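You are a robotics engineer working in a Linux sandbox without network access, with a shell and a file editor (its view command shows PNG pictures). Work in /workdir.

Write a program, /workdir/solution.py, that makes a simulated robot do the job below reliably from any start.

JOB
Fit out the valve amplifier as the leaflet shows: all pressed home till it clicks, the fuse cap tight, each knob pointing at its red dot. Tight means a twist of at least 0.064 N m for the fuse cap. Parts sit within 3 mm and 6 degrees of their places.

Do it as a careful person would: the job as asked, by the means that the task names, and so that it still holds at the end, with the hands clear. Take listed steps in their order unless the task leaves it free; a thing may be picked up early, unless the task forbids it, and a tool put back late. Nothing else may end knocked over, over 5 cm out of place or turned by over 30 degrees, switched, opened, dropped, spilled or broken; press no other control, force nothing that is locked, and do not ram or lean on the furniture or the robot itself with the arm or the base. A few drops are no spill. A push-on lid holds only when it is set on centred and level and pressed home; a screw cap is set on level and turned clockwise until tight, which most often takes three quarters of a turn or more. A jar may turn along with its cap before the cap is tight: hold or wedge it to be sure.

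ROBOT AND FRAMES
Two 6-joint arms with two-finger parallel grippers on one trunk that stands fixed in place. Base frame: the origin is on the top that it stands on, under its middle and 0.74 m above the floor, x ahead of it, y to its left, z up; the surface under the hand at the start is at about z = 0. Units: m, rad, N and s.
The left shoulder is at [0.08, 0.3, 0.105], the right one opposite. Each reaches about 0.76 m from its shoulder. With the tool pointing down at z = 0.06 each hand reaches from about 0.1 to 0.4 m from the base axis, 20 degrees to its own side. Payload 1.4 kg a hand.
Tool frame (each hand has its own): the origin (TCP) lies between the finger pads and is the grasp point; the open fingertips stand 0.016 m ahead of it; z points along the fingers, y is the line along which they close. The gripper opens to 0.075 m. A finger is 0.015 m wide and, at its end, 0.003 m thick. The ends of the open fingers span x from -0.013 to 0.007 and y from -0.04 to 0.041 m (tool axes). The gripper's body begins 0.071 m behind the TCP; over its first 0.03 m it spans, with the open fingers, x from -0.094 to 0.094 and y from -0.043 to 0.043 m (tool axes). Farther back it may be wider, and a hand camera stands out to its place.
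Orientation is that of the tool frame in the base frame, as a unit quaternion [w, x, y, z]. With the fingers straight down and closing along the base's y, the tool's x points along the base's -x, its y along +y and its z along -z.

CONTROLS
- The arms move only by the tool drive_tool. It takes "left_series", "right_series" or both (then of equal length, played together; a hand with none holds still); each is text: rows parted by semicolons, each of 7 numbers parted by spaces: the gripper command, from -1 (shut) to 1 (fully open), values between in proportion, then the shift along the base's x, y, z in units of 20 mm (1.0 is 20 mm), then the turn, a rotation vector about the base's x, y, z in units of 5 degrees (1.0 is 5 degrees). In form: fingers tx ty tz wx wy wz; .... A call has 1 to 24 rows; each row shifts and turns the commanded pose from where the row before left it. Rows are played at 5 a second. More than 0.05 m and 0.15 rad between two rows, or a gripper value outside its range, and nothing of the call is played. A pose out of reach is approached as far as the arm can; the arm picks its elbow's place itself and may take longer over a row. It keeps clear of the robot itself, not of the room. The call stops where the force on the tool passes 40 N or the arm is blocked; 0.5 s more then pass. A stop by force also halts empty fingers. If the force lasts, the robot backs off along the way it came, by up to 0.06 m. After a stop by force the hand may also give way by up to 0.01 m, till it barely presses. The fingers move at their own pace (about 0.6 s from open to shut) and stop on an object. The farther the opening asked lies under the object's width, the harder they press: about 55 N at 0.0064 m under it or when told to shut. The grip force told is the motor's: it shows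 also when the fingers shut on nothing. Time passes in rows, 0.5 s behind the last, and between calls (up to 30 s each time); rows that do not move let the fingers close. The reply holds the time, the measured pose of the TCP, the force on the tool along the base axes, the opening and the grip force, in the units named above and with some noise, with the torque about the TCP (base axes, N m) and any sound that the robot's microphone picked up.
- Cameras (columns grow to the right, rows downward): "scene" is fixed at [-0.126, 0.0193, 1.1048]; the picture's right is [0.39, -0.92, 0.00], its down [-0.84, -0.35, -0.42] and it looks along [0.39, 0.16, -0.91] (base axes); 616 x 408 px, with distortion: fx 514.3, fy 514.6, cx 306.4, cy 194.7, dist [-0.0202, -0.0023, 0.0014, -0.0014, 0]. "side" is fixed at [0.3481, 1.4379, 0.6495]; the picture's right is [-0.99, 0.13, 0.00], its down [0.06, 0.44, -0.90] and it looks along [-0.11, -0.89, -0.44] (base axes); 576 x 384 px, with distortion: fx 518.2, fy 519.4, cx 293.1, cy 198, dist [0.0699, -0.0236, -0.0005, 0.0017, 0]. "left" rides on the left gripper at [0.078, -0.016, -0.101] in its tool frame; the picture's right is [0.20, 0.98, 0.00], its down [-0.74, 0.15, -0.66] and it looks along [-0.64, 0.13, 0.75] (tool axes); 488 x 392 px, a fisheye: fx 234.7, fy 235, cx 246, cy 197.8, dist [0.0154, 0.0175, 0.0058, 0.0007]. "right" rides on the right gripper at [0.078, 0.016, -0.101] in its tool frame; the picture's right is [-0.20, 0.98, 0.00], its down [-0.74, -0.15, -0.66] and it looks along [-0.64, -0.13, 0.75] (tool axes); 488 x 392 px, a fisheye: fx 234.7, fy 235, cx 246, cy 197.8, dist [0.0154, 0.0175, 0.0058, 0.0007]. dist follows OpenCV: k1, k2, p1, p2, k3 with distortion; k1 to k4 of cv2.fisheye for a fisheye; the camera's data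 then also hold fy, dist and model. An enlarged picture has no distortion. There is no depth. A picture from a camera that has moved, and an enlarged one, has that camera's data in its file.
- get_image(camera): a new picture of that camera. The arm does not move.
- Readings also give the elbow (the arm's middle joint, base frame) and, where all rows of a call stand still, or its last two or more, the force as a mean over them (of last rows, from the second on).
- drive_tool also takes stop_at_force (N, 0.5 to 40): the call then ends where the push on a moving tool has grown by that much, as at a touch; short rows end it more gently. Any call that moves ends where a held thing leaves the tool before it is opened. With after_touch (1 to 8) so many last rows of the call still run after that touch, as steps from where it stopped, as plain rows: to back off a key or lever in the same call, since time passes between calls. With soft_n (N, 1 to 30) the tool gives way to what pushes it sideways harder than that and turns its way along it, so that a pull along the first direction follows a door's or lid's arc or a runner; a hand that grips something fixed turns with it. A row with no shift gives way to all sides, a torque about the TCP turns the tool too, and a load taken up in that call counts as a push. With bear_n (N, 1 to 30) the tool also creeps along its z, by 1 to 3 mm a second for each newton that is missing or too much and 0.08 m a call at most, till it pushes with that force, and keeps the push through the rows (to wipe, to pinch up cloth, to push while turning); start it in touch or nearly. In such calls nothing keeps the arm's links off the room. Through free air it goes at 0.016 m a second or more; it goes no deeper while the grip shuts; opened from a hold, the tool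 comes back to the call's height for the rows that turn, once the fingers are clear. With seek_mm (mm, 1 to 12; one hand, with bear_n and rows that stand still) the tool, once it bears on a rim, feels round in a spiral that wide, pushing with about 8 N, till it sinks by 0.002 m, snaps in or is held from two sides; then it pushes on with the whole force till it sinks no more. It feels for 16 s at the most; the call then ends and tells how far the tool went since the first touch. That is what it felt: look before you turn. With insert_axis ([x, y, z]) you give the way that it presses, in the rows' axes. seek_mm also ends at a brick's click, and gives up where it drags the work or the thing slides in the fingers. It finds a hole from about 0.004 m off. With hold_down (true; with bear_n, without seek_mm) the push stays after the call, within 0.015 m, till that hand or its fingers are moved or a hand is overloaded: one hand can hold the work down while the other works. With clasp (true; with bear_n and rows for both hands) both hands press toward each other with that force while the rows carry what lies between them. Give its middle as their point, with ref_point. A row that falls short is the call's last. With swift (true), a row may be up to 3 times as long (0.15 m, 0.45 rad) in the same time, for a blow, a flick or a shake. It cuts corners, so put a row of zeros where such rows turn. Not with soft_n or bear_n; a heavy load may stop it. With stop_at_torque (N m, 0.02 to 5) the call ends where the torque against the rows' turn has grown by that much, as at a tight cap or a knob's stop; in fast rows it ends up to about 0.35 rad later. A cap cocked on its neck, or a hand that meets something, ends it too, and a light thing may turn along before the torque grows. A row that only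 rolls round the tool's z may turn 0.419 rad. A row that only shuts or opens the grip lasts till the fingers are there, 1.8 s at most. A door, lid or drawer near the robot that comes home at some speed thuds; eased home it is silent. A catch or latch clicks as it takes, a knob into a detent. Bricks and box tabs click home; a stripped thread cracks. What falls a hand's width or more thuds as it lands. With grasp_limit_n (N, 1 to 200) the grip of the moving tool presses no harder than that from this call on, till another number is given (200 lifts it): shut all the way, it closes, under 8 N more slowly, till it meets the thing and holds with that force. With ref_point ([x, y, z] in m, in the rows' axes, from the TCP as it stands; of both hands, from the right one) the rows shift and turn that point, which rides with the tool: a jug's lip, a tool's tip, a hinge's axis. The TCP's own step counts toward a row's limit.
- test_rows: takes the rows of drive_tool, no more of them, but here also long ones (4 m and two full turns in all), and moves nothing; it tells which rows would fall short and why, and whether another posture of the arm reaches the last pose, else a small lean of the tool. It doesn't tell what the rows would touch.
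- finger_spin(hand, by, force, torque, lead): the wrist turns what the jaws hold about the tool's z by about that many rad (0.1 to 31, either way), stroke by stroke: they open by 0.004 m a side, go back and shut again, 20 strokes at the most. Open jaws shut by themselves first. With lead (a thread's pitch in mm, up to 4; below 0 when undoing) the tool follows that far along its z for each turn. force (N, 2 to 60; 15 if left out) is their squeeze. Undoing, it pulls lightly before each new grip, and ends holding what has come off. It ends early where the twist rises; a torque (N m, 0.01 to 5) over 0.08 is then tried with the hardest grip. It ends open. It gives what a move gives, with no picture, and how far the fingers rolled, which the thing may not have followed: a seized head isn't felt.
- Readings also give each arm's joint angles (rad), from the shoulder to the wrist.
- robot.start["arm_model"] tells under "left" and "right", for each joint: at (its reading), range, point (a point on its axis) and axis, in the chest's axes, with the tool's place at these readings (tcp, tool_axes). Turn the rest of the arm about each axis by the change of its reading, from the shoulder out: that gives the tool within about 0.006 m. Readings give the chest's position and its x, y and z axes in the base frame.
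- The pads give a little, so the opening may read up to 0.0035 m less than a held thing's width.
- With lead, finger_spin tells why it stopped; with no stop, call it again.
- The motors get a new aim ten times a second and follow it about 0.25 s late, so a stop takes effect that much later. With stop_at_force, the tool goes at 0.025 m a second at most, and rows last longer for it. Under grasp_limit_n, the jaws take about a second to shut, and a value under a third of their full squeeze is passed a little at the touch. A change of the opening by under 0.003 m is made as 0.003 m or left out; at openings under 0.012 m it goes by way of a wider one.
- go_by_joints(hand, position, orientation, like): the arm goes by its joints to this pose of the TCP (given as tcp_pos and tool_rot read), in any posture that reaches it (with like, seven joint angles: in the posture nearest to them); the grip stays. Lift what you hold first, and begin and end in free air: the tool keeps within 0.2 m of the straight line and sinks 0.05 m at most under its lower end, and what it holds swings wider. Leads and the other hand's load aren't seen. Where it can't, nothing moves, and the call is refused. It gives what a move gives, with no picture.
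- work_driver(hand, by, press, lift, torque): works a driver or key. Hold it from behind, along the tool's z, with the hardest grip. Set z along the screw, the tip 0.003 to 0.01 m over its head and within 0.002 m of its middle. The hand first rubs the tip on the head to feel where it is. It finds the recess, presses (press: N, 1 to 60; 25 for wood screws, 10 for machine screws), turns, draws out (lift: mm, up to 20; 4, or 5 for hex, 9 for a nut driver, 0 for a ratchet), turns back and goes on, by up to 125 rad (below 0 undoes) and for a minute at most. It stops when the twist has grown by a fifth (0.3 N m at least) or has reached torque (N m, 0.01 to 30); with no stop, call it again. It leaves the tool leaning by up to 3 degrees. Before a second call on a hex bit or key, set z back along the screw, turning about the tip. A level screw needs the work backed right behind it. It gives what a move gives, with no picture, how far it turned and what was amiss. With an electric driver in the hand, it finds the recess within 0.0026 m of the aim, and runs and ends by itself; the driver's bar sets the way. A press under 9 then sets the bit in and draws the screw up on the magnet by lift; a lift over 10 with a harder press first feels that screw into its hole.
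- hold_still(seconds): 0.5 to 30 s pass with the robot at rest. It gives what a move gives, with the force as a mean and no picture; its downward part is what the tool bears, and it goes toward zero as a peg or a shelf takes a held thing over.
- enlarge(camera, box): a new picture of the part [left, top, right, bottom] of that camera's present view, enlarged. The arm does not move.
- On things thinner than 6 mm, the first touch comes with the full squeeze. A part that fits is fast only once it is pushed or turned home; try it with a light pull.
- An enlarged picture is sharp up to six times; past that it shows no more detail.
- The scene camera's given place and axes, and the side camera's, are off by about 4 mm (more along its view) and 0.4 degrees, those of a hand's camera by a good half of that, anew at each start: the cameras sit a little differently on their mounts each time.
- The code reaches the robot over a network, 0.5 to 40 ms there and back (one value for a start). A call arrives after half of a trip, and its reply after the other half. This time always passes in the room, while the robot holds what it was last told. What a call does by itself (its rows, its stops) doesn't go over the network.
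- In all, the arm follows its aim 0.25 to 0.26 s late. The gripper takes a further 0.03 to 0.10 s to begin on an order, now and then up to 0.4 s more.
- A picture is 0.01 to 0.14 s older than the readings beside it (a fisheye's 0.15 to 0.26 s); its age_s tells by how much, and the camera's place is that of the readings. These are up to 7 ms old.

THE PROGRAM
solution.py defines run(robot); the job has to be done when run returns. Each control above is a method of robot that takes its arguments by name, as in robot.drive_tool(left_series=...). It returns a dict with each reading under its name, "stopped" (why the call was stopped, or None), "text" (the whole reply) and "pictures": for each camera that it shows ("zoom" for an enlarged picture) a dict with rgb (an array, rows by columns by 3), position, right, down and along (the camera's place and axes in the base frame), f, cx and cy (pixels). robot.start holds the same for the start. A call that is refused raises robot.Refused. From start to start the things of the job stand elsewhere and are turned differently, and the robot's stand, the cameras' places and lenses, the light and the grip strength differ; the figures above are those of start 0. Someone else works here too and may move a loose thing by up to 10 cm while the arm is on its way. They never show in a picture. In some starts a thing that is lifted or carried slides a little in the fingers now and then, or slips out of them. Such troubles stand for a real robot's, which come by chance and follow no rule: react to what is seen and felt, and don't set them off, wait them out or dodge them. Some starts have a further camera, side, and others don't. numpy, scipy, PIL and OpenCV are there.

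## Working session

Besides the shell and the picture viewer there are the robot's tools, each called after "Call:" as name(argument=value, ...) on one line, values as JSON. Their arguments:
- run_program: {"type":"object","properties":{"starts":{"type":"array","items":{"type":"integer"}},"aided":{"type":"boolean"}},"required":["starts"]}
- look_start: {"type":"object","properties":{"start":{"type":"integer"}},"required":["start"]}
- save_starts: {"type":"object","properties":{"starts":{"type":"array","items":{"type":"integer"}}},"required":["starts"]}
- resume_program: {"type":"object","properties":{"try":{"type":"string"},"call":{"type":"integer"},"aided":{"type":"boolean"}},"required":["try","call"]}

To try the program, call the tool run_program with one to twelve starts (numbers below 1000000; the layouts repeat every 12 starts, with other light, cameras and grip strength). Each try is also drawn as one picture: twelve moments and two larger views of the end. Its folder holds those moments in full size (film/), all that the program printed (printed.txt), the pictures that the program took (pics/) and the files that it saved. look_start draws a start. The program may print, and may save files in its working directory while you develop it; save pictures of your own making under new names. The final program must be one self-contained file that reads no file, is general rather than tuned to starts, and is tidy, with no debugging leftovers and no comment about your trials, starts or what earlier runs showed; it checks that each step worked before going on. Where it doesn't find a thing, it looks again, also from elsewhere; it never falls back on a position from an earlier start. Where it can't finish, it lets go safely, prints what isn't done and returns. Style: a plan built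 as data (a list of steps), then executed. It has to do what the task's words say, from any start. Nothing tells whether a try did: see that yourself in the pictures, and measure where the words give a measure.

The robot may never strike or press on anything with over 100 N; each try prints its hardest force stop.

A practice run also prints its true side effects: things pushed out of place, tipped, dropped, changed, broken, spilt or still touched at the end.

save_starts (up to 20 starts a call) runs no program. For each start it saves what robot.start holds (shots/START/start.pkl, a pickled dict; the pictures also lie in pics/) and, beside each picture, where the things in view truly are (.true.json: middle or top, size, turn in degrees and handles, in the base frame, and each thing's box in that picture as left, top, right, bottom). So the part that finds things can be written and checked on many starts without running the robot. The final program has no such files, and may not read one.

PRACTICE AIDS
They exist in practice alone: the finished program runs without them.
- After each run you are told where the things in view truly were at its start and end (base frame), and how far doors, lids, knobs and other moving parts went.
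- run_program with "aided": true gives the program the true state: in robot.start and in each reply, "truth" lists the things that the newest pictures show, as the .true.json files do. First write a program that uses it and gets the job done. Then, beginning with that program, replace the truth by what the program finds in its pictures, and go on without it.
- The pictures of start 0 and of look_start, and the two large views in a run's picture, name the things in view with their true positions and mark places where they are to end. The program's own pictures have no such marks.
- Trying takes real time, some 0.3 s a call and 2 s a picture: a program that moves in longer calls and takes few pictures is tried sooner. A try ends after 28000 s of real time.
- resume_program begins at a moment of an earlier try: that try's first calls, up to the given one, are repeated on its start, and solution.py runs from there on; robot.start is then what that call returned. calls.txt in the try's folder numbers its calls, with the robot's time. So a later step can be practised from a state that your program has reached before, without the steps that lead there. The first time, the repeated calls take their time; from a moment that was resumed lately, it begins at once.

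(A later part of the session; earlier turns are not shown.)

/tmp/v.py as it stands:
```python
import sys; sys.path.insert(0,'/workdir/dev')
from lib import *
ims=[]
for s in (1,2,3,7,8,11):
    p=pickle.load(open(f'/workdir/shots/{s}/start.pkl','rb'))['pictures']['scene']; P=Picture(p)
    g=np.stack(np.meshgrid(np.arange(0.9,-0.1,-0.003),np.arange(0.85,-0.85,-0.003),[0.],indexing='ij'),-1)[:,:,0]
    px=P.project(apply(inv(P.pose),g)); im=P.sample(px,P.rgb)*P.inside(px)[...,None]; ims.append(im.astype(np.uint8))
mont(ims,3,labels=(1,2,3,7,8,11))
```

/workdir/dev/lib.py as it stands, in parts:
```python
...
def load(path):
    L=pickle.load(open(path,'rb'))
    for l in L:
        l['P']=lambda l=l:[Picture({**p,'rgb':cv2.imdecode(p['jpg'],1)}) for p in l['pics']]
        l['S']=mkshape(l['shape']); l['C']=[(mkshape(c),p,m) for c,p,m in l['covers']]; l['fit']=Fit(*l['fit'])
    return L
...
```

```bash
cd /workdir; for s in 72 74 81; do echo == $s; python dev/v.py runs/028_start$s | grep -v 'see_loose\|^   \.\.\. *\([BCPsw][0-9.]* *\)*$' | awk '/preamp valve@/{f=1} f' | cut -c1-200 | head -60; done
```

```text
== 72
inner preamp valve@749: take(l c2.7 l30) B0.67 s0.54
   ... fit 
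   >> DROP at [226. 463. 129.] row 3 of 15
   >> inner preamp valve: the held thing left the tool (harness)
   ... back_off lose:valve look_over:block 0.67 hunt:valve B0.59 C0.70
   >> examine(preamp valve, [0.18 0.44 0.06]) -> score 0.10 at [207. 457.  26.] axis [-0.82 -0.23 -0.52]
   >> examine(preamp valve, [0.18 0.51 0.03]) -> score 0.08 at [164. 523.  23.] axis [ 0.   -1.    0.08]
   >> examine(preamp valve, [0.23 0.46 0.01]) -> score 0.26 at [209. 460.  10.] axis [-0.93 -0.38  0.01]
   ... hunt:valve 
   >> choose() ->
   >> choose() ->
   >> rake(preamp valve) @839 t 1290 cpu 499
   ... lose:valve B0.61 s0.55
   >> inner preamp valve: the preamp valve is not where it was
   ... back_off look_over:block 0.67 hunt:valve B0.60
   >> examine(preamp valve, [0.19 0.45 0.01]) -> score 0.23 at [208. 461.  10.] axis [-0.93 -0.38 -0.  ]
   >> examine(preamp valve, [0.18 0.44 0.06]) -> score 0.10 at [240. 409.  71.] axis [-0.5   0.55  0.67]
   >> examine(preamp valve, [0.18 0.51 0.03]) -> score 0.07 at [151. 494.  23.] axis [1.   0.01 0.02]
   >> examine(preamp valve, [-0.26  0.7   0.01]) -> score 0.07 at [-262.  716.   17.] axis [ 0.05 -0.92  0.39]
   >> examine(preamp valve, [-0.23  0.65  0.01]) -> score 0.07 at [-192.  706.    4.] axis [ 0.13 -0.81  0.57]
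   ... (0.13 left) B0.61 C0.65
   >> examine(preamp valve, [0.24 0.51 0.03]) -> score 0.05 at [253. 507.  30.] axis [-0.91  0.42 -0.02]
   ... (0.10 left) (0.17 left) (0.13 left) (0.13 left) C0.65 B0.61
   >> examine(preamp valve, [0.18 0.59 0.03]) -> score 0.10 at [185. 584.  19.] axis [-0.43 -0.04  0.9 ]
   ... (0.13 left) C0.66 B0.61
   >> examine(preamp valve, [0.19 0.56 0.03]) -> score 0.06 at [185. 582.  18.] axis [-0.05 -0.03  1.  ]
   ... (0.18 left) B0.64
   >> examine(preamp valve, [0.3  0.58 0.03]) -> score 0.11 at [309. 580.  16.] axis [-0.39  0.16  0.91]
   ... (0.12 left) (0.11 right) hunt:valve B0.64
   >> choose() ->
   >> choose() ->
   >> rake(preamp valve) @1031 t 1916 cpu 897
   ... lose:valve 
   >> inner preamp valve: the preamp valve had to be drawn clear
   ... back_off hunt:valve B0.60
   >> examine(preamp valve, [0.19 0.45 0.01]) -> score 0.26 at [204. 473.   9.] axis [-0.97 -0.26  0.01]
   ... hunt:valve 
   >> choose() ->
   >> choose() ->
   >> rake(preamp valve) @1070 t 2017 cpu 951
   ... lose:valve 
   >> inner preamp valve: the preamp valve had to be drawn clear
   ... back_off hunt:valve C0.70 B0.56
   >> examine(preamp valve, [0.18 0.47 0.01]) -> score 0.26 at [205. 465.  10.] axis [-0.97 -0.26  0.01]
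   ... hunt:valve take(l c20.1 l54 valve) C0.64 s0.50
   ... put_down take(l c2.8 l30) B0.64 w0.47 s0.54
   ... fit~ snap>16 g0.52 [0.2 0.1 0. ] [ 0.4 -0.2 -0. ]  TRUE [-0.3 -0.1] z -0 tilt 0 yaw -100 C0.64 w0.45
outer preamp valve@1233: take(l c2.0 l0) B0.79 s0.45
   ... fit 
   >> !1265 drive_tool ['heard: thud']
   >> DROP at [270. 433. 209.] row 5 of 11
   >> outer preamp valve: the held thing left the tool (harness)
   ... back_off lose:valve hunt:valve B0.66 C0.63
   >> examine(preamp valve, [0.27 0.45 0.06]) -> score 0.08 at [256. 418.  80.] axis [-0.76  0.4  -0.5 ]
   >> examine(preamp valve, [0.31 0.51 0.03]) -> score 0.08 at [288. 548.  50.] axis [ 0.36  0.69 -0.63]
   >> examine(preamp valve, [-0.26  0.74  0.01]) -> score 0.09 at [-258.  721.   41.] axis [-0.05  0.76 -0.64]
   ... (0.14 left) C0.61 B0.72
   >> examine(preamp valve, [0.3  0.58 0.02]) -> score 0.05 at [306. 590.  19.] axis [-0.32 -0.76  0.56]
   ... (0.14 left) (0.07 left) (0.12 left) (0.17 left) B0.68 C0.66
   >> examine(preamp valve, [0.25 0.51 0.02]) -> score 0.08 at [211. 478.  48.] axis [ 0.84  0.29 -0.46]
== 74
inner preamp valve@707: take(l c2.3 l10) B0.62 s0.46
   ... fit 
   >> !741 drive_tool ['heard: thud']
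   >> DROP at [295. 250. 198.] row 3 of 11
   >> inner preamp valve: the held thing left the tool (harness)
   ... back_off lose:valve look_over:block 0.68 hunt:valve B0.63 C0.69
   >> examine(preamp valve, [0.31 0.32 0.03]) -> score 0.10 at [340. 309.  47.] axis [ 0.78 -0.03 -0.63]
   >> examine(preamp valve, [0.38 0.29 0.01]) -> score 0.35 at [357. 287.  10.] axis [ 0.84  0.55 -0.01]
   ... hunt:valve take(l c19.5 l66 valve) B0.85 s0.49
   ... put_down B0.92
   >> inner preamp valve: the valve block is not where it was
   ... back_off look_over:block 0.65 put_down B0.62
   >> inner preamp valve: the valve block is not where it was
   ... back_off look_over:block 0.66 put_down B0.64
   >> inner preamp valve: the valve block is not where it was
   ... back_off 
   >> !836 drive_tool ['left hand out of reach, approached as far as the arm can: row 12 (row 12: joint 4 at its end (1 is at the shoulder); short by 0.006 m and 0.0 rad)']
   ... look_over:block 0.66 put_down B0.62
   >> inner preamp valve: the valve block is not where it was
   ... back_off look_over:block 0.66 put_down B0.63
   >> inner preamp valve: the valve block is not where it was
   ... back_off look_over:block 0.65 put_down B0.62
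   >> inner preamp valve: the valve block is not where it was
   ... back_off look_over:block 0.63 put_down~ take(l c2.3 l10) B0.56 w0.48 s0.46
   ... fit snap>16 g0.48 [0.1 0.1 0.1] [-0.2 -0.3 -0. ]  TRUE [0.2 0. ] z -0 tilt 1 yaw 47 C0.63 w0.42
outer preamp valve@975: take(l c4.9 l20) B0.84 s0.50
   ... fit 
   >> DROP at [221. 313. 155.] row 2 of 17
   >> outer preamp valve: the held thing left the tool (harness)
   ... back_off lose:valve hunt:valve B0.64
   >> examine(preamp valve, [0.18 0.32 0.03]) -> score 0.09 at [182. 354.  53.] axis [-0.29  0.76 -0.58]
   >> examine(preamp valve, [0.22 0.31 0.03]) -> score 0.09 at [248. 308.  49.] axis [-0.04  0.85 -0.53]
   >> examine(preamp valve, [0.23 0.19 0.06]) -> score 0.06 at [231. 258.  83.] axis [-0.22 -0.75 -0.62]
   ... (0.13 left) B0.77
   >> examine(preamp valve, [0.3  0.38 0.03]) -> score 0.09 at [293. 388.  32.] axis [ 1.   -0.08 -0.05]
   ... (0.17 left) (0.12 left) (0.17 right) (0.20 left) C0.65 B0.66
   >> examine(preamp valve, [0.19 0.39 0.03]) -> score 0.08 at [180. 381.  14.] axis [0.36 0.07 0.93]
   ... (0.12 left) (0.14 left) B0.69 C0.67
   >> examine(preamp valve, [0.25 0.3  0.03]) -> score 0.09 at [245. 316.  20.] axis [ 0.46 -0.12  0.88]
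   ... (0.11 left) (0.10 right) (0.12 left) (0.16 left) (0.11 left) (0.13 right) (0.11 left) (0.13 left) (0.20 left) (0.12 right) (0.10 left) (0.13 left) (0.09 right) (0.10 left) (0.11 left) (0.10 rig
   >> examine(preamp valve, [-0.12  0.21  0.  ]) -> score 0.07 at [-102.  211.    6.] axis [-1.   -0.04  0.01]
   ... (0.07 left) 
   >> outer preamp valve: the preamp valve is nowhere to be seen
   ... back_off hunt:valve B0.63
   >> examine(preamp valve, [0.18 0.32 0.03]) -> score 0.07 at [186. 383.  18.] axis [-0.23 -0.75  0.62]
   >> examine(preamp valve, [0.22 0.31 0.03]) -> score 0.07 at [242. 320.  15.] axis [ 0.22 -0.36  0.91]
   >> examine(preamp valve, [0.23 0.19 0.06]) -> score 0.09 at [221. 229.   4.] axis [ 0.   -0.56  0.83]
   ... (0.14 left) B0.77
   >> examine(preamp valve, [0.3  0.38 0.03]) -> score 0.10 at [293. 388.  32.] axis [ 1.    0.01 -0.05]
   ... (0.16 left) (0.12 left) (0.13 right) (0.19 left) C0.64 B0.69
   >> examine(preamp valve, [0.19 0.39 0.04]) -> score 0.09 at [174. 357.  51.] axis [ 0.35  0.79 -0.51]
   ... (0.12 left) (0.14 left) B0.72 C0.67
   >> examine(preamp valve, [0.25 0.3  0.03]) -> score 0.09 at [216. 270.  39.] axis [ 0.83  0.15 -0.53]
   ... (0.09 left) (0.15 right) (0.14 left) (0.16 left) (0.16 left) (0.15 right) (0.09 left) (0.14 left) (0.12 left) (0.15 right) (0.12 left) (0.14 left) (0.11 right) (0.10 left) (0.11 left) (0.09 rig
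   >> !1639 drive_tool ["right hand out of reach, approached as far as the arm can: row 4 (row 4: the arm would meet the robot's body; short by 0.018 m and 0.035 rad)"]
   >> !1640 drive_tool ["right hand out of reach, approached as far as the arm can: row 13 (row 13: the arm would meet the robot's body; short by 0.014 m and 0.035 rad)"]
   >> !1641 drive_tool ["right hand out of reach, approached as far as the arm can: row 13 (row 13: the arm would meet the robot's body; short by 0.014 m and 0.035 rad)"]
   >> outer preamp valve: the right arm does not get there
   ... back_off hunt:valve B0.65
   >> examine(preamp valve, [0.18 0.32 0.03]) -> score 0.09 at [182. 355.  50.] axis [-0.29  0.76 -0.58]
== 81
inner preamp valve@720: take(r c2.3 l30) B0.67 s0.52
   ... fit 
   >> !756 drive_tool ['heard: thud']
   >> DROP at [ 232. -149.  218.] row 9 of 15
   >> inner preamp valve: the held thing left the tool (harness)
   ... back_off lose:valve look_over:block 0.60 hunt:valve B0.48 C0.58
   >> examine(preamp valve, [ 0.19 -0.07  0.06]) -> score 0.10 at [173. -54.  20.] axis [ 0.93 -0.03 -0.38]
   >> examine(preamp valve, [0.19 0.01 0.03]) -> score 0.10 at [178. -42.  30.] axis [ 0.79 -0.28 -0.55]
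   >> examine(preamp valve, [ 0.23 -0.15  0.07]) -> score 0.10 at [ 262. -158.   95.] axis [-0.51  0.61 -0.61]
   >> examine(preamp valve, [-0.23 -0.73  0.01]) -> score 0.02 at [-233. -781.   16.] axis [0.14 0.86 0.49]
   >> examine(preamp valve, [-0.23 -0.82  0.01]) -> score 0.03 at [-208. -779.   25.] axis [-0.35 -0.79 -0.5 ]
   >> examine(preamp valve, [-0.18 -0.85  0.01]) -> score 0.05 at [-207. -876.   19.] axis [-0.32 -0.83 -0.45]
   ... (0.17 right) B0.53
   >> examine(preamp valve, [0.35 0.02 0.01]) -> score 0.09 at [347. -25.  36.] axis [ 0.81  0.33 -0.49]
   ... (0.18 right) B0.49
   >> examine(preamp valve, [ 0.27 -0.01  0.03]) -> score 0.10 at [256.  22.  58.] axis [-0.66 -0.5  -0.57]
   ... (0.00 right) (0.16 left) C0.58 B0.64
   >> examine(preamp valve, [ 0.19 -0.06  0.01]) -> score 0.28 at [173. -68.  10.] axis [0.96 0.28 0.02]
   ... hunt:valve 
   >> choose() ->
   >> choose() ->
   >> rake(preamp valve) @944 t 1855 cpu 632
   ... lose:valve B0.56 s0.00
   >> inner preamp valve: the preamp valve is not where it was
   ... back_off look_over:block 0.60 hunt:valve B0.49 C0.58
   >> examine(preamp valve, [ 0.19 -0.06  0.01]) -> score 0.29 at [173. -67.  11.] axis [ 0.96  0.28 -0.01]
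   ... hunt:valve 
   >> choose() ->
   >> choose() ->
   >> rake(preamp valve) @991 t 1985 cpu 716
   ... lose:valve B0.54 s0.00
   >> inner preamp valve: the preamp valve is not where it was
   ... back_off look_over:block 0.61 hunt:valve B0.49 C0.58
   >> examine(preamp valve, [ 0.19 -0.06  0.01]) -> score 0.30 at [170. -64.   9.] axis [0.96 0.28 0.01]
   >> examine(preamp valve, [ 0.19 -0.07  0.06]) -> score 0.09 at [ 217. -103.   63.] axis [-0.28  0.77  0.58]
   >> examine(preamp valve, [0.19 0.01 0.03]) -> score 0.09 at [213. -19.  35.] axis [ 0.87 -0.2  -0.46]
   >> examine(preamp valve, [-0.23 -0.73  0.01]) -> score 0.03 at [-184. -749.   27.] axis [-0.47 -0.67 -0.58]
   >> examine(preamp valve, [-0.24 -0.82  0.01]) -> score 0.04 at [-271. -842.   30.] axis [-0.27 -0.81 -0.52]
   >> examine(preamp valve, [-0.18 -0.85  0.01]) -> score 0.02 at [-206. -889.   23.] axis [-0.37  0.77 -0.52]
   ... hunt:valve 
   >> choose() ->
   >> choose() ->
   >> rake(preamp valve) @1108 t 2373 cpu 946
   >> !1122 drive_tool ['stopped in row 2 (left hand): the force on the tool passed its limit at 41 N (the readings are from after the stop); the commanded pose is now the measured one']
   >> inner preamp valve: the left arm was stopped: stopped in row 2 (left hand): the force on the tool passed its limit at 41 N (the readings are from after the stop); the commanded pose is now the m
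   ... back_off 
   >> choose() ->
   >> choose() ->
   >> rake(preamp valve) @1126 t 2433 cpu 984
   ... lose:valve C0.47 s0.16
   >> inner preamp valve: the preamp valve is not where it was
   ... back_off look_over:block 0.60 hunt:valve B0.49 C0.58
   >> examine(preamp valve, [ 0.19 -0.06  0.01]) -> score 0.29 at [171. -65.   9.] axis [0.96 0.28 0.  ]
   >> examine(preamp valve, [ 0.19 -0.07  0.06]) -> score 0.10 at [219. -97.  61.] axis [-0.07 -0.3   0.95]
   >> examine(preamp valve, [0.19 0.01 0.03]) -> score 0.09 at [215. -19.  35.] axis [ 0.86 -0.19 -0.47]
   >> examine(preamp valve, [-0.24 -0.71  0.01]) -> score 0.04 at [-219. -666.   37.] axis [-0.82  0.19 -0.53]
   >> examine(preamp valve, [-0.24 -0.82  0.01]) -> score 0.02 at [-179. -871.   18.] axis [-0.88  0.48  0.04]
   >> examine(preamp valve, [-0.18 -0.85  0.01]) -> score 0.03 at [-239. -891.   26.] axis [ 0.86 -0.11 -0.5 ]
   ... hunt:valve 
   >> choose() ->
```

```bash
cd /workdir; for d in runs/02[0-7]_*; do n=$(grep -c "held thing left the tool" $d/printed.txt); h=$(grep -c "^DROP" $d/printed.txt); e=$(grep -E "fitted out|Not done" $d/printed.txt | cut -c1-60); echo "$d slips=$n harness=$h $e"; done 2>/dev/null | awk '{print}' | tail -70; cat runs/027_start10*/printed.txt
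```

```text
runs/020_start24 slips=0 harness=0 
runs/020_start25 slips=0 harness=0 
runs/020_start26 slips=0 harness=0 
runs/020_start27 slips=0 harness=0 
runs/020_start28 slips=0 harness=0 
runs/020_start29 slips=0 harness=0 
runs/020_start30 slips=0 harness=0 
runs/020_start32 slips=0 harness=0 
runs/020_start33 slips=0 harness=0 
runs/020_start34 slips=0 harness=0 
runs/020_start35 slips=0 harness=0 
runs/020_start43 slips=0 harness=0 
runs/021_start2 slips=0 harness=0 Not done: rectifier valve, middle output valve, left output 
runs/021_start9 slips=0 harness=0 Not done: fuse, fuse cap, pilot lens, left knob, middle knob
runs/022_start2 slips=2 harness=0 Not done: right knob
runs/022_start5 slips=0 harness=0 Not done: left knob, middle knob, right knob
runs/022_start7 slips=0 harness=0 Not done: fuse cap, pilot lens, left knob, middle knob, righ
runs/023_start2 slips=0 harness=0 
runs/024_start48 slips=0 harness=0 The amplifier is fitted out.
runs/024_start49 slips=0 harness=0 The amplifier is fitted out.
runs/024_start50 slips=0 harness=0 The amplifier is fitted out.
runs/024_start51 slips=2 harness=0 Not done: middle output valve, left output valve, inner prea
runs/024_start52 slips=0 harness=0 The amplifier is fitted out.
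runs/024_start53 slips=0 harness=0 The amplifier is fitted out.
runs/024_start54 slips=0 harness=0 The amplifier is fitted out.
runs/024_start55 slips=0 harness=0 Not done: outer preamp valve, inner shield, outer shield, fu
runs/024_start56 slips=0 harness=0 
runs/024_start57 slips=0 harness=0 The amplifier is fitted out.
runs/024_start58 slips=2 harness=0 Not done: left output valve, inner preamp valve, outer pream
runs/024_start59 slips=0 harness=0 Not done: outer preamp valve, inner shield, outer shield, fu
runs/025_start60 slips=13 harness=14 
runs/025_start62 slips=7 harness=14 
runs/026_start61 slips=10 harness=20 
runs/026_start63 slips=7 harness=13 
runs/026_start64 slips=10 harness=20 
runs/026_start67 slips=11 harness=22 
runs/026_start68 slips=10 harness=20 
runs/026_start69 slips=9 harness=18 
runs/027_start100 slips=0 harness=0 The amplifier is fitted out.
runs/027_start101 slips=0 harness=0 The amplifier is fitted out.
runs/027_start102 slips=0 harness=0 The amplifier is fitted out.
left output valve: the output valve is not where it was
The amplifier is fitted out.
outer shield: the hand does not get to the valve shield
left knob: the knob is not where it was
middle knob: the knob does not go in
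The amplifier is fitted out.
pilot lens: the pilot lens is not where it was
The amplifier is fitted out.
```

```bash
cd /workdir; python dev/v.py runs/028_start74 800 836 | cut -c1-170; echo; python dev/v.py runs/028_start81 1105 1140; python dev/v.py runs/028_start81 | grep -v 'see_loose\|examine\|choose\|^   \.\.\. *\([BCPsw][0-9.]* *\)*$' | tail -22 | cut -c1-200
```

```text
 put_down(preamp valve) @806 t 1253 cpu 414
 choose() -> [left preamp valve cost 7.0 lean 64 play 14 on valve block]
 fit#215 sight valve block @811 share 0.92 n 29 step [ 1. -0.1 0.6] [-0. -0.3 -0. ]
inner preamp valve: the valve block is not where it was
 back_off() @811 t 1261 cpu 415
 look_over(valve block) @814 t 1265 cpu 415
 vantage([0.25 0.35 0.02]) -> left
 fit#216 sight valve block @817 share 0.62 n 595 step [-0.4 2.6 -0.1] [ 0.5 0. -0.3]
 fit#217 gauge preamp valve @818 share 0.65 n 270 step [ 0.1 -0.1 0.1] [-0.1 0.1 0. ]
 gauge(left, preamp valve) -> 1 [ 0.1 -0.1 0.1] [-0.1 0.1 0. ]
 put_down(preamp valve) @818 t 1270 cpu 415
 choose() -> [left preamp valve cost 8.1 lean 64 play 14 on valve block]
 fit#218 sight valve block @822 share 0.93 n 37 step [ 0.8 -0.1 0.6] [-0.1 -0.2 -0. ]
inner preamp valve: the valve block is not where it was
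 back_off() @822 t 1276 cpu 416
 look_over(valve block) @825 t 1281 cpu 416
 vantage([0.25 0.35 0.02]) -> left
 fit#219 sight valve block @828 share 0.64 n 599 step [-0.5 2.6 -0.3] [ 0.6 0.1 -0.3]
 fit#220 gauge preamp valve @829 share 0.66 n 271 step [ 0.1 -0.1 0.2] [-0.2 0.1 0. ]
 gauge(left, preamp valve) -> 1 [ 0.1 -0.1 0.2] [-0.2 0.1 0. ]
 put_down(preamp valve) @829 t 1286 cpu 416
 choose() -> [left preamp valve cost 9.4 lean 64 play 14 on valve block]
 fit#221 sight valve block @833 share 0.96 n 35 step [ 0.8 -0.2 0.4] [-0.1 -0.2 -0. ]
inner preamp valve: the valve block is not where it was
 back_off() @833 t 1291 cpu 416
 !836 drive_tool ['left hand out of reach, approached as far as the arm can: row 12 (row 12: joint 4 at its end (1 is at the shoulder); short by 0.006 m and 0.0 rad)']
 look_over(valve block) @836 t 1297 cpu 416
 vantage([0.25 0.35 0.02]) -> left

 rake(preamp valve) @1108 t 2373 cpu 946
 fit#244 sight valve block @1114 share 0.50 n 437 step [ 3.5 1.8 -1.8] [-0.1 -0.7 0.3]
 fit#245 sight preamp valve 3 @1114 share 0.48 n 420 step [-0.9 -0.1 0.1] [ 0.3 0.3 -0. ]
 see_loose(left, preamp valve) -> [191.3 -58.5 9.5] tilt 90 TRUE off [ 2.7 -2.5 0.5] tilt 90 tips [191.7 -64. 95.2]
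 fit#246 sight valve block @1121 share 0.52 n 460 step [ 1.4 0.3 -2.1] [0.1 0.1 0.2]
 fit#247 sight preamp valve 3 @1121 share 0.46 n 422 step [-0. 0.2 -0. ] [0.4 0.1 0. ]
 see_loose(left, preamp valve) -> [190.9 -58.2 9.9] tilt 90 TRUE off [ 3.1 -2.8 0.1] tilt 90 tips [192.6 -64.5 50.6]
 !1122 drive_tool ['stopped in row 2 (left hand): the force on the tool passed its limit at 41 N (the readings are from after the stop); the commanded pose is now the mea
inner preamp valve: the left arm was stopped: stopped in row 2 (left hand): the force on the tool passed its limit at 41 N (the readings are from after the stop); the com
 back_off() @1122 t 2426 cpu 956
 choose() -> 
 choose() -> 
 rake(preamp valve) @1126 t 2433 cpu 984
 fit#248 sight chassis @1130 share 0.47 n 1091 step [-1.2 1.9 -2.3] [-0.2 0.4 0.5]
 fit#249 sight preamp valve 3 @1130 share 0.16 n 628 step [-0.6 2. -1.3] [0.5 0.3 0. ]
 lose(preamp valve) @1130 t 2466 cpu 995
inner preamp valve: the preamp valve is not where it was
 back_off() @1130 t 2466 cpu 995
 look_over(valve block) @1134 t 2473 cpu 995
 vantage([0.25 0.05 0.02]) -> left
 fit#250 sight valve block @1138 share 0.49 n 686 step [2.6 2. 1.3] [ 0.3 -0.7 0.2]
 fit#251 gauge preamp valve @1139 share 0.60 n 268 step [-1.1 0. -0.5] [-0.2 1.5 0. ]
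 gauge(left, preamp valve) -> 1 [-1.1 0. -0.5] [-0.2 1.5 0. ]
 hunt(preamp valve) @1139 t 2481 cpu 996
 vantage([ 0.19 -0.06 0.01]) -> right
   >> rake(preamp valve) @1273 t 2901 cpu 1321
   ... lose:valve 
   >> inner preamp valve: the preamp valve had to be drawn clear
   ... back_off hunt:valve B0.52 C0.58
   ... hunt:valve 
   >> rake(preamp valve) @1316 t 3011 cpu 1396
   ... lose:valve 
   >> inner preamp valve: the preamp valve had to be drawn clear
   ... back_off hunt:valve B0.50 C0.59
   ... hunt:valve 
   >> rake(preamp valve) @1362 t 3136 cpu 1477
   >> !1378 drive_tool ['stopped in row 3 (left hand): the force on the tool passed its limit at 41 N (the readings are from after the stop); the commanded pose is now the measured one']
   >> inner preamp valve: the left arm was stopped: stopped in row 3 (left hand): the force on the tool passed its limit at 41 N (the readings are from after the stop); the commanded pose is now the m
   ... back_off 
   >> rake(preamp valve) @1382 t 3202 cpu 1522
   >> inner preamp valve: the preamp valve can't be reached
   ... back_off 
   >> rake(preamp valve) @1386 t 3238 cpu 1561
   >> inner preamp valve: the preamp valve can't be reached
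   ... back_off 
   >> Not done: inner preamp valve, outer preamp valve, inner shield, outer shield, fuse, fuse cap, tightening the fuse cap, pilot lens, left knob, middle knob, right knob
   >> END calls 1392 t 3283.5 cpu 1572
```

```bash
cd /workdir; cat src/c_vision.py; ls runs/028_start81 runs/028_start81/pics | head -30
```

```text
# ---------------------------------------------------------------- pictures and edge fitting

class Picture:
    """A picture with its lens. Points are given in the camera's own frame."""

    def __init__(self, data):
        self.data, self.rgb, self.maps, self.faintest = data, data["rgb"], {}, 0.07
        self.height, self.width = self.rgb.shape[:2]
        self.fisheye = data.get("model") == "fisheye"
        axes = Rotation.from_matrix(np.c_[data["right"], data["down"], data["along"]]).as_matrix()
        self.pose = frame(axes, data["position"])
        red, green, blue = cv2.split(np.log(cv2.GaussianBlur(self.rgb.astype(np.float32), (0, 0), 0.6) + 25))
        chroma = [cv2.GaussianBlur(c, (0, 0), 0.7) for c in (2.0 * (red - green), 1.2 * (green - blue))]
        self.tones = cv2.merge([0.3 * red + 0.5 * green + 0.2 * blue] + chroma)

    def project(self, points):
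        x, y, z = np.moveaxis(np.asarray(points), -1, 0)
        lens = self.data
        if self.fisheye:
            r = np.hypot(x, y) + 1e-12
            angle = np.arctan2(r, z)
            scale = angle * np.polyval([*lens["dist"][::-1], 1], angle ** 2) / r
            x, y = x * scale, y * scale
        else:
            x, y = x / np.maximum(z, 1e-4), y / np.maximum(z, 1e-4)
            if "dist" in lens:
                k1, k2, p1, p2, k3 = lens["dist"]
                r = np.minimum(x * x + y * y, 1.5)
                gain = np.polyval([k3, k2, k1, 1], r)
                x, y = (x * gain + 2 * p1 * x * y + p2 * (r + 2 * x * x),
                        y * gain + 2 * p2 * x * y + p1 * (r + 2 * y * y))
        return np.stack([lens["cx"] + lens["f"] * x, lens["cy"] + lens.get("fy", lens["f"]) * y], -1) + PIXEL_ORIGIN

    def ray(self, pixel):
        ray = np.array([0.0, 0.0, 1.0])
        for _ in range(5):
            ray[:2] += (pixel - self.project(ray)) / self.data["f"]
        return unit(ray)

    def inside(self, pixels, border=3):
        u, v = np.moveaxis(pixels, -1, 0)
        good = (u > border) & (u < self.width - 1 - border) & (v > border) & (v < self.height - 1 - border)
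        if self.fisheye:
            good &= np.hypot(u - self.data["cx"], v - self.data["cy"]) < 0.515 * self.width - border
        return good

    def sample(self, pixels, image=None):
        pixels = pixels.astype(np.float32)
        return cv2.remap(self.tones if image is None else image, pixels[..., 0], pixels[..., 1],
                         cv2.INTER_LINEAR, borderMode=cv2.BORDER_REPLICATE)

    def contrast(self, pixels, normals, offsets):
        """How much the picture changes across each edge, at each offset along its normal."""
        tangents = normals[:, ::-1] * (1, -1)
        at = pixels[:, None] + normals[:, None] * offsets[:, None]
        across = sum(self.sample(at + (0.75 * normals + k * tangents)[:, None])
                     - self.sample(at + (k * tangents - 0.75 * normals)[:, None]) for k in (-1.3, 0, 1.3))
        return norm(across) / 3 * self.inside(at)


class Camera:
    def __init__(self, robot, name):
        self.robot, self.name = robot, name

    def wide(self):
        return Picture(self.robot.get_image(camera=self.name)["pictures"][self.name])

    def close_up(self, wide, points, widest=200):
        """An enlarged picture of the part of the view that holds these points (camera's frame)."""
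        pixels = wide.project(points)
        low, high = pixels.min(0), pixels.max(0)
        half = np.clip((high - low).max() / 2 + 8, 40, widest / 2)
        middle = np.clip((low + high) / 2, half + 1, np.array([wide.width, wide.height]) - half - 1)
        box = [int(v) for v in (*middle - half, *middle + half)]
        return Picture(self.robot.enlarge(camera=self.name, box=box)["pictures"]["zoom"])


PIXEL_ORIGIN = -0.5
Edges = namedtuple("Edges", "picture index points pixels normals slope share")
Fit = namedtuple("Fit", "pose spread share count")


def visible_edges(picture, shape, pose, covers=()):
    """The shape's edges in a picture, with how far each moves (px) as the shape moves in its own frame."""
    eye = inv(pose)[:3, 3]
    points, tangents, facing = shape.edges(eye)
    placed = apply(pose, points)
    shown = np.flatnonzero(facing)
    shown = shown[~shape.hides(points[shown], eye)]
    index = shown[picture.inside(picture.project(placed[shown])) & (placed[shown, 2] > 0.01)]
    for cover, cover_pose, margin in covers:
        back = inv(cover_pose)
        index = index[~cover.hides(apply(back, placed[index]), back[:3, 3], margin)]
    points, placed = points[index], placed[index]
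    pixels = picture.project(placed)
    moves = np.stack([picture.project(placed + 1e-5 * axis) - pixels for axis in pose[:3, :3].T], 1) / 1e-5
    normals = unit(np.einsum("nk,nkj->nj", tangents[index], moves))[:, ::-1] * (1, -1)
    slope = np.einsum("nkj,nj->nk", moves, normals)
    return Edges(picture, index, points, pixels, normals, np.c_[slope, np.cross(points, slope)],
                 len(index) / max(len(shown), 1))


def edge_peaks(edges, reach, keep=4):
    """The strongest few changes along each edge's normal: their offsets and their clearness (0 to 1)."""
    offsets = np.arange(-reach - 1, reach + 1.01, 0.5)
    g = edges.picture.contrast(edges.pixels, edges.normals, offsets)
    left, mid, right = g[:, :-2], g[:, 1:-1], g[:, 2:]
    strength = np.where((mid > left) & (mid >= right) & (left > 0) & (right > 0), mid, 0)
    where = offsets[1:-1] + 0.25 * (right - left) / np.maximum(2 * mid - left - right, 1e-9)
    best = np.argsort(-strength, 1)[:, :keep]
    strength = np.take_along_axis(strength, best, 1)
    return np.take_along_axis(where, best, 1), strength ** 2 / (strength ** 2 + edges.picture.faintest ** 2)


def settle(pictures, shape, pose, prior, spread, covers, widths):
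    """Pulls a pose onto the nearest edges, narrowing the search through the widths (px of a plain picture)."""
    trust = np.linalg.inv(spread)
    share, count, known = 0.0, 0, trust
    for width in widths:
        parts = []
        for picture in pictures:
            edges = visible_edges(picture, shape, pose, covers)
            if len(edges.index):
                zoom = 1.0 if "dist" in picture.data else np.sqrt(max(picture.data["f"] / 235, 1))
                where, clear = edge_peaks(edges, np.ceil(2.5 * width * zoom + 1))
                parts.append((edges.slope / zoom, where / zoom, clear))
        if not parts:
            break
        slope, where, clear = (np.concatenate(column) for column in zip(*parts))
        off, step = twist(inv(prior) @ pose), np.zeros(6)
        for _ in range(4):
            miss = where - (slope @ step)[:, None]
            likely = clear * np.exp(-0.5 * (miss / width) ** 2)
            weight = likely / (likely.sum(1, keepdims=True) + 0.25) / (2.0 * width) ** 2
            known = trust + slope.T @ (slope * weight.sum(1)[:, None])
            step = np.linalg.solve(known, slope.T @ (weight * where).sum(1) - trust @ off)
        pose = pose @ nudge(step)
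        share, count = likely.max(1).mean(), len(slope)
    return Fit(pose, np.linalg.inv(known), share, count)


def match(maps, edges, pose, steps, most=350):
    """How well the edges of a shape at pose meet the picture's, after each small step of the shape."""
    way = np.round(np.arctan2(edges.normals[:, 1], edges.normals[:, 0]) / np.pi * 8).astype(int) % 8
    pick = np.sort(np.unique((edges.pixels / 1.5).astype(int) @ (8, 1 << 16) + way, return_index=True)[1])
    pick = pick[np.linspace(0, len(pick) - 1, min(len(pick), most)).astype(int)]
    points, pixels, picture = edges.points[pick], edges.pixels[pick], edges.picture
    moved = points + 1e-4 * np.concatenate([np.eye(3)[:, None] + 0 * points, np.cross(np.eye(3)[:, None], points)])
    moves = ((picture.project(apply(pose, moved)) - pixels) / 1e-4).astype(np.float32)
    steps, pixels = steps.astype(np.float32), pixels.astype(np.float32)
    u = pixels[:, 0] + steps @ moves[..., 0]
    v = (pixels[:, 1] + steps @ moves[..., 1]).clip(0, picture.height - 1) + np.float32(way[pick] * picture.height)
    return cv2.remap(maps, u, v, cv2.INTER_NEAREST).mean(1)


def rough_poses(picture, shape, prior, spread, covers):
    """Searches the poses that the spread allows and gives the few whose edges match best."""
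    edges = visible_edges(picture, shape, prior, covers)
    if len(edges.index) < 12:
        return [prior]
    root = np.linalg.cholesky(spread)
    _, size, ways = np.linalg.svd(edges.slope @ root / np.sqrt(len(edges.index)), full_matrices=False)
    grain = 1.3
    while np.prod(2 * np.floor(2.6 * size / grain) + 1) > 24000:
        grain *= 1.1
    if size[0] < 0.8:
        return [prior]
    grid = np.array(list(itertools.product(*[np.arange(-n, n + 1) * grain / max(s, 1e-9)
                                             for s, n in zip(size, np.floor(2.6 * size / grain))])))
    grid = grid[norm(grid) < 3.2]
    steps = grid @ ways @ root.T
    score = match(direction_maps(picture, grain), edges, prior, steps) * (1 - 0.015 * (grid ** 2).sum(1))
    found = []
    for _ in range(4):
        best = np.argmax(score)
        found.append(prior @ nudge(steps[best]))
        score[norm((grid - grid[best]) * size) < 2.2 * grain] = -1
    return found


def direction_maps(picture, grain):
    """For eight directions, where the picture has an edge across that direction and not along it."""
    if grain in picture.maps:
        return picture.maps[grain]
    gx, gy = (cv2.Sobel(picture.tones, cv2.CV_32F, i, 1 - i, scale=0.19) for i in (1, 0))
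    xx, xy, yy = (gx * gx).sum(2), (gx * gy).sum(2), (gy * gy).sum(2)
    valid = picture.inside(np.dstack(np.meshgrid(np.arange(picture.width), np.arange(picture.height))))
    maps = []
    for a in np.arange(8) * np.pi / 8:
        aligned = ((xx - yy) * np.cos(2 * a) + 2 * xy * np.sin(2 * a)) / (xx + yy + picture.faintest ** 2)
        m = (valid * np.maximum(aligned, 0) ** 2).astype(np.float32)
        maps.append(cv2.GaussianBlur(m, (0, 0), 0.6 * grain) - 0.7 * cv2.GaussianBlur(m, (0, 0), 3 * grain + 2))
    return picture.maps.setdefault(grain, np.concatenate(maps))


def fit_shape(pictures, shape, prior, spread, covers=(), start=None):
    """The pose of a shape in the camera's frame. The spread is the prior's, in the shape's own frame."""
    starts = rough_poses(pictures[0], shape, prior, spread, covers) if start is None else [start]
    tries = [settle(pictures[:1], shape, start, prior, spread, covers, (2.5, 1.6, 1.0, 0.8)) for start in starts]
    most = max(t.count for t in tries) + 1
    best = max(tries, key=lambda t: t.share * np.sqrt(t.count / most))
    return settle(pictures, shape, best.pose, prior, spread, covers, (1.0, 0.7, 0.5, 0.5))



def scan(picture, eye, shape, rest, area, yaws, grain):
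    """Tries a resting shape all over an area (two corners) of the table. Gives rows of (score, x, y, yaw)."""
    maps, back, own = direction_maps(picture, grain), inv(eye), carry_spread(inv(rest))
    radius = norm(apply(rest, shape.creases[:, 0])[:, :2]).max()
    tile, found = 0.14 * norm(eye[:3, 3] - (*np.clip(eye[:2, 3], *area), rest[2, 3])), []
    for x, y in itertools.product(*[np.arange(low, high, tile) + tile / 2 for low, high in zip(*area)]):
        middle = apply(back, (x, y, rest[2, 3]))
        if middle[2] < 0.05 or not picture.inside(picture.project(middle), -radius * picture.data["f"] / middle[2] / 2):
            continue
        pace = grain * norm(middle) / picture.data["f"]
        across = np.linspace(-tile / 2, tile / 2, int(tile / pace) + 2)
        count = int(2 * np.pi / len(yaws) * radius / pace) + 1 if len(yaws) > 1 else 1
        turns = ((np.arange(count) + 0.5) / count - 0.5) * 2 * np.pi / len(yaws)
        grid = np.stack(np.meshgrid(across, across, turns), -1).reshape(-1, 3)
        for yaw in yaws:
            pose = back @ flat(x, y, yaw) @ rest
            edges = visible_edges(picture, shape, pose)
            if len(edges.index) > 20:
                steps = np.c_[grid[:, :2] @ turn(2, yaw)[:2, :2], np.zeros((len(grid), 3)), grid[:, 2]] @ own.T
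                score = match(maps, edges, pose, steps, 140) * np.sqrt(edges.share)
                found.append((score.max(), *(grid[np.argmax(score)] + (x, y, yaw))))
    return found


def likeness(picture, shape, pose, covers=()):
    """How clearly a picture shows the shape at this pose: near 0 for bare or cluttered ground."""
    edges = visible_edges(picture, shape, pose, covers)
    if len(edges.index) < 12:
        return 0.0
    grain = 1.0 if "dist" in picture.data else np.sqrt(max(picture.data["f"] / 235, 1))
    return match(direction_maps(picture, grain), edges, pose, np.zeros((1, 6)), 600)[0] * np.sqrt(edges.share)


def pointer_turn(picture, pose):
    """By how much a knob's dark pointer line is turned from where its pose has it."""
    angles = np.arange(-180, 180) * DEG
    lines = np.array([[(x, y, 17.8) for y in np.linspace(3, 9, 13)] for x in (-2.3, -0.5, 0.5, 2.3)]) * MM
    points = apply(pose, np.einsum("aij,lpj->alpi", turn(2, angles), lines))
    tone = picture.sample(picture.project(points).reshape(len(angles), -1, 2))[..., 0].reshape(len(angles), 4, -1)
    return angles[np.argmax(np.minimum(tone[:, 0] - tone[:, 1], tone[:, 3] - tone[:, 2]).mean(1))]

runs/028_start81:
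calls.txt
film
film.png
log.pkl
pics
printed.txt
solution.py

runs/028_start81/pics:
000_left.json
000_left.png
000_right.json
000_right.png
000_scene.json
000_scene.png
000_side.json
000_side.png
004_left.json
004_left.png
005_zoom.json
005_zoom.png
009_left.json
009_left.png
010_zoom.json
010_zoom.png
016_right.json
016_right.png
017_zoom.json
017_zoom.png
```

```bash
cd /workdir; sed -n '1115,1124p' runs/028_start81/calls.txt | cut -c1-330; ls runs/028_start81/pics | awk -F_ '$1>=1110 && $1<=1135' | grep png; ls runs/028_start81/pics | wc -l
```

```text
1115 2421.1 s drive_tool
1116 2421.8 s drive_tool
1117 2422.6 s drive_tool
1118 2423.3 s drive_tool
1119 2424.0 s drive_tool
1120 2424.0 s get_image
1121 2424.1 s enlarge
1122 2425.9 s drive_tool
1123 2427.1 s drive_tool
1124 2428.4 s drive_tool
1110_zoom.png
1116_right.png
1117_zoom.png
1123_left.png
1124_zoom.png
1129_right.png
1130_zoom.png
1133_right.png
1134_zoom.png
870
```

View /workdir/runs/028_start81/film.png

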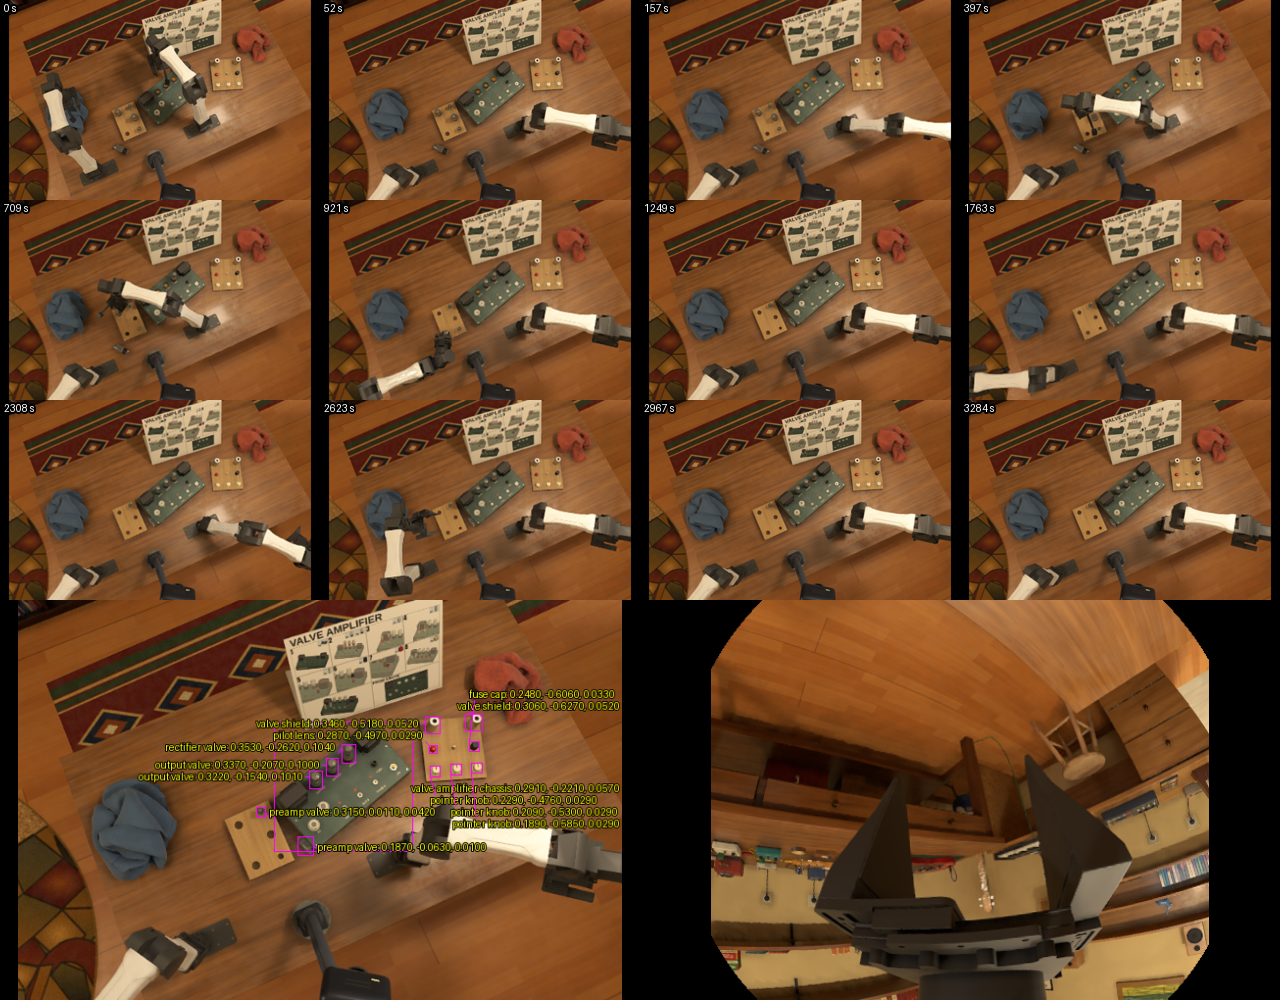

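```bash
cd /workdir; python - <<'E'
import json,glob
for k in list(range(24))+[1000,50001,777777]:
    f=glob.glob(f'shots/{k}/pics/*scene.true.json')
    T=json.load(open(f[0]))
    T=T if isinstance(T,list) else T.get('things',T)
    odd=[(t['name'],t.get('centre'),t.get('tilt')) for t in T if (t.get('tilt') or 0)>10 and 'size' in t]
    print(k,len(T),odd)
E
```

```text
0 16 [('output valve', [0.137, 0.647, 0.015], 91)]
1 16 [('output valve', [0.116, 0.435, 0.015], 91)]
2 16 []
3 16 [('output valve', [0.17, 0.448, 0.015], 91)]
4 16 [('output valve', [0.06, 0.631, 0.015], 91)]
5 16 [('output valve', [0.107, 0.595, 0.015], 91)]
6 16 [('output valve', [0.118, 0.65, 0.015], 91)]
7 16 [('output valve', [0.161, 0.449, 0.015], 91)]
8 16 []
9 16 [('output valve', [0.125, 0.148, 0.015], 91)]
10 16 [('output valve', [0.11, 0.678, 0.015], 91)]
11 16 [('output valve', [0.123, 0.43, 0.015], 91)]
12 16 [('output valve', [0.137, 0.647, 0.015], 91)]
13 16 [('output valve', [0.116, 0.435, 0.015], 91)]
14 16 []
15 16 [('output valve', [0.17, 0.448, 0.015], 91)]
16 16 [('output valve', [0.06, 0.631, 0.015], 91)]
17 16 [('output valve', [0.107, 0.595, 0.015], 91)]
18 16 [('output valve', [0.118, 0.65, 0.015], 91)]
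19 16 [('output valve', [0.161, 0.449, 0.015], 91)]
20 16 []
21 16 [('output valve', [0.125, 0.148, 0.015], 91)]
22 16 [('output valve', [0.11, 0.678, 0.015], 91)]
23 16 [('output valve', [0.123, 0.43, 0.015], 91)]
1000 16 [('output valve', [0.06, 0.631, 0.015], 91)]
50001 16 [('output valve', [0.125, 0.148, 0.015], 91)]
777777 16 [('output valve', [0.125, 0.148, 0.015], 91)]
```

```bash
cd /workdir; python dev/v.py runs/028_start79 | grep -v 'see_loose\|examine\|choose\|^   \.\.\. *\([BCPsw][0-9.]* *\)*$' | cut -c1-170 | head -50
```

```text
 locate:chassis (0.41 scene) locate:board (0.41 scene) locate:block (0.23 scene) locate:leaflet (0.62 scene) 
rectifier valve@28: look_over:board 0.76 0.89 0.66 0.78 0.74 0.80 0.82 0.69 look_over:block 0.07 lose:valve 0.64 0.66 0.65 0.73 hunt:valve P0.67 B0.41
   ... (0.32 left) B0.49
   ... hunt:valve take(l c0.7 l20) B0.60 s0.64
   ... fit 
   >> !113 drive_tool ['heard: thud']
   >> DROP at [211. 230. 257.] row 4 of 12
   >> rectifier valve: the held thing left the tool (harness)
   ... back_off lose:valve look_over:block 0.64 0.10 lose:valve 0.74 hunt:valve B0.43
   ... hunt:valve hunt:valve B0.59 C0.72
   ... (0.14 left) B0.64
   ... (0.11 left) (0.13 right) (0.09 left) (0.13 left) (0.14 left) B0.59 C0.70
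   ... (0.09 left) (0.15 right) B0.59
   ... (0.11 left) (0.14 left) (0.11 left) (0.17 left) B0.62 C0.66
   ... (0.17 right) B0.63
   ... (0.12 left) (0.13 left) (0.09 left) (0.12 right) (0.13 left) (0.08 left) (0.12 right) (0.17 left) B0.59 C0.73
   ... (0.11 left) (0.09 right) (0.09 left) (0.13 left) C0.70 B0.61
   ... (0.19 right) C0.67 B0.63
   ... (0.10 left) (0.18 right) B0.68
   >> !599 drive_tool ["right hand out of reach, approached as far as the arm can: row 4 (row 4: the arm would meet the robot's body; short by 0.01 m and 0.017 rad)"]
   >> !600 drive_tool ["right hand out of reach, approached as far as the arm can: row 1 (row 1: the arm would meet the robot's body; short by 0.026 m and 0.07 rad)"]
   >> !601 drive_tool ["right hand out of reach, approached as far as the arm can: row 1 (row 1: the arm would meet the robot's body; short by 0.026 m and 0.07 rad)"]
   >> rectifier valve: the right arm does not get there
   ... back_off hunt:valve B0.58 C0.72
   ... (0.12 left) (0.12 left) (0.15 right) B0.59 C0.66
   ... (0.13 left) (0.13 left) (0.13 left) C0.70 B0.58
   ... (0.11 left) (0.16 right) (0.09 left) (0.13 left) B0.57
   ... (0.11 left) (0.12 left) (0.12 right) (0.14 left) (0.13 left) (0.10 left) (0.14 right) (0.15 left) C0.67 B0.56
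   ... (0.12 left) (0.12 right) (0.13 left) (0.10 left) (0.09 right) (0.08 left) (0.14 left) C0.70 B0.57
   ... (0.11 right) (0.12 left) (0.17 right) C0.71 B0.69
   >> !985 drive_tool ["right hand out of reach, approached as far as the arm can: row 4 (row 4: the arm would meet the robot's body; short by 0.008 m and 0.017 rad)"]
   >> !986 drive_tool ["right hand out of reach, approached as far as the arm can: row 1 (row 1: the arm would meet the robot's body; short by 0.026 m and 0.07 rad)"]
   >> !987 drive_tool ["right hand out of reach, approached as far as the arm can: row 1 (row 1: the arm would meet the robot's body; short by 0.026 m and 0.07 rad)"]
   >> rectifier valve: the right arm does not get there
   ... back_off hunt:valve B0.58 C0.71
   ... (0.13 left) B0.57
   ... (0.10 left) (0.14 right) C0.67 B0.61
   ... (0.13 left) (0.15 left) (0.14 left) C0.70 B0.59
   ... (0.09 left) (0.15 right) (0.09 left) (0.13 left) (0.12 left) (0.18 left) B0.59 C0.66
   ... (0.15 right) (0.12 left) (0.14 left) (0.11 left) (0.15 right) (0.09 left) (0.11 left) (0.12 right) (0.17 left) B0.58 C0.73
   ... (0.12 left) (0.08 right) (0.06 left) (0.13 left) C0.69
   ... (0.11 right) (0.15 left) C0.70
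   ... (0.17 right) 
   >> !1402 drive_tool ["right hand out of reach, approached as far as the arm can: row 4 (row 4: the arm would meet the robot's body; short by 0.01 m and 0.017 rad)"]
   >> !1403 drive_tool ["right hand out of reach, approached as far as the arm can: row 1 (row 1: the arm would meet the robot's body; short by 0.029 m and 0.07 rad)"]
   >> !1404 drive_tool ["right hand out of reach, approached as far as the arm can: row 1 (row 1: the arm would meet the robot's body; short by 0.028 m and 0.07 rad)"]
   >> rectifier valve: the right arm does not get there
   ... back_off hunt:valve B0.59 C0.71
   ... (0.13 left) B0.63
   ... (0.11 left) (0.11 right) (0.09 left) (0.12 left) (0.14 left) C0.66 B0.60
```

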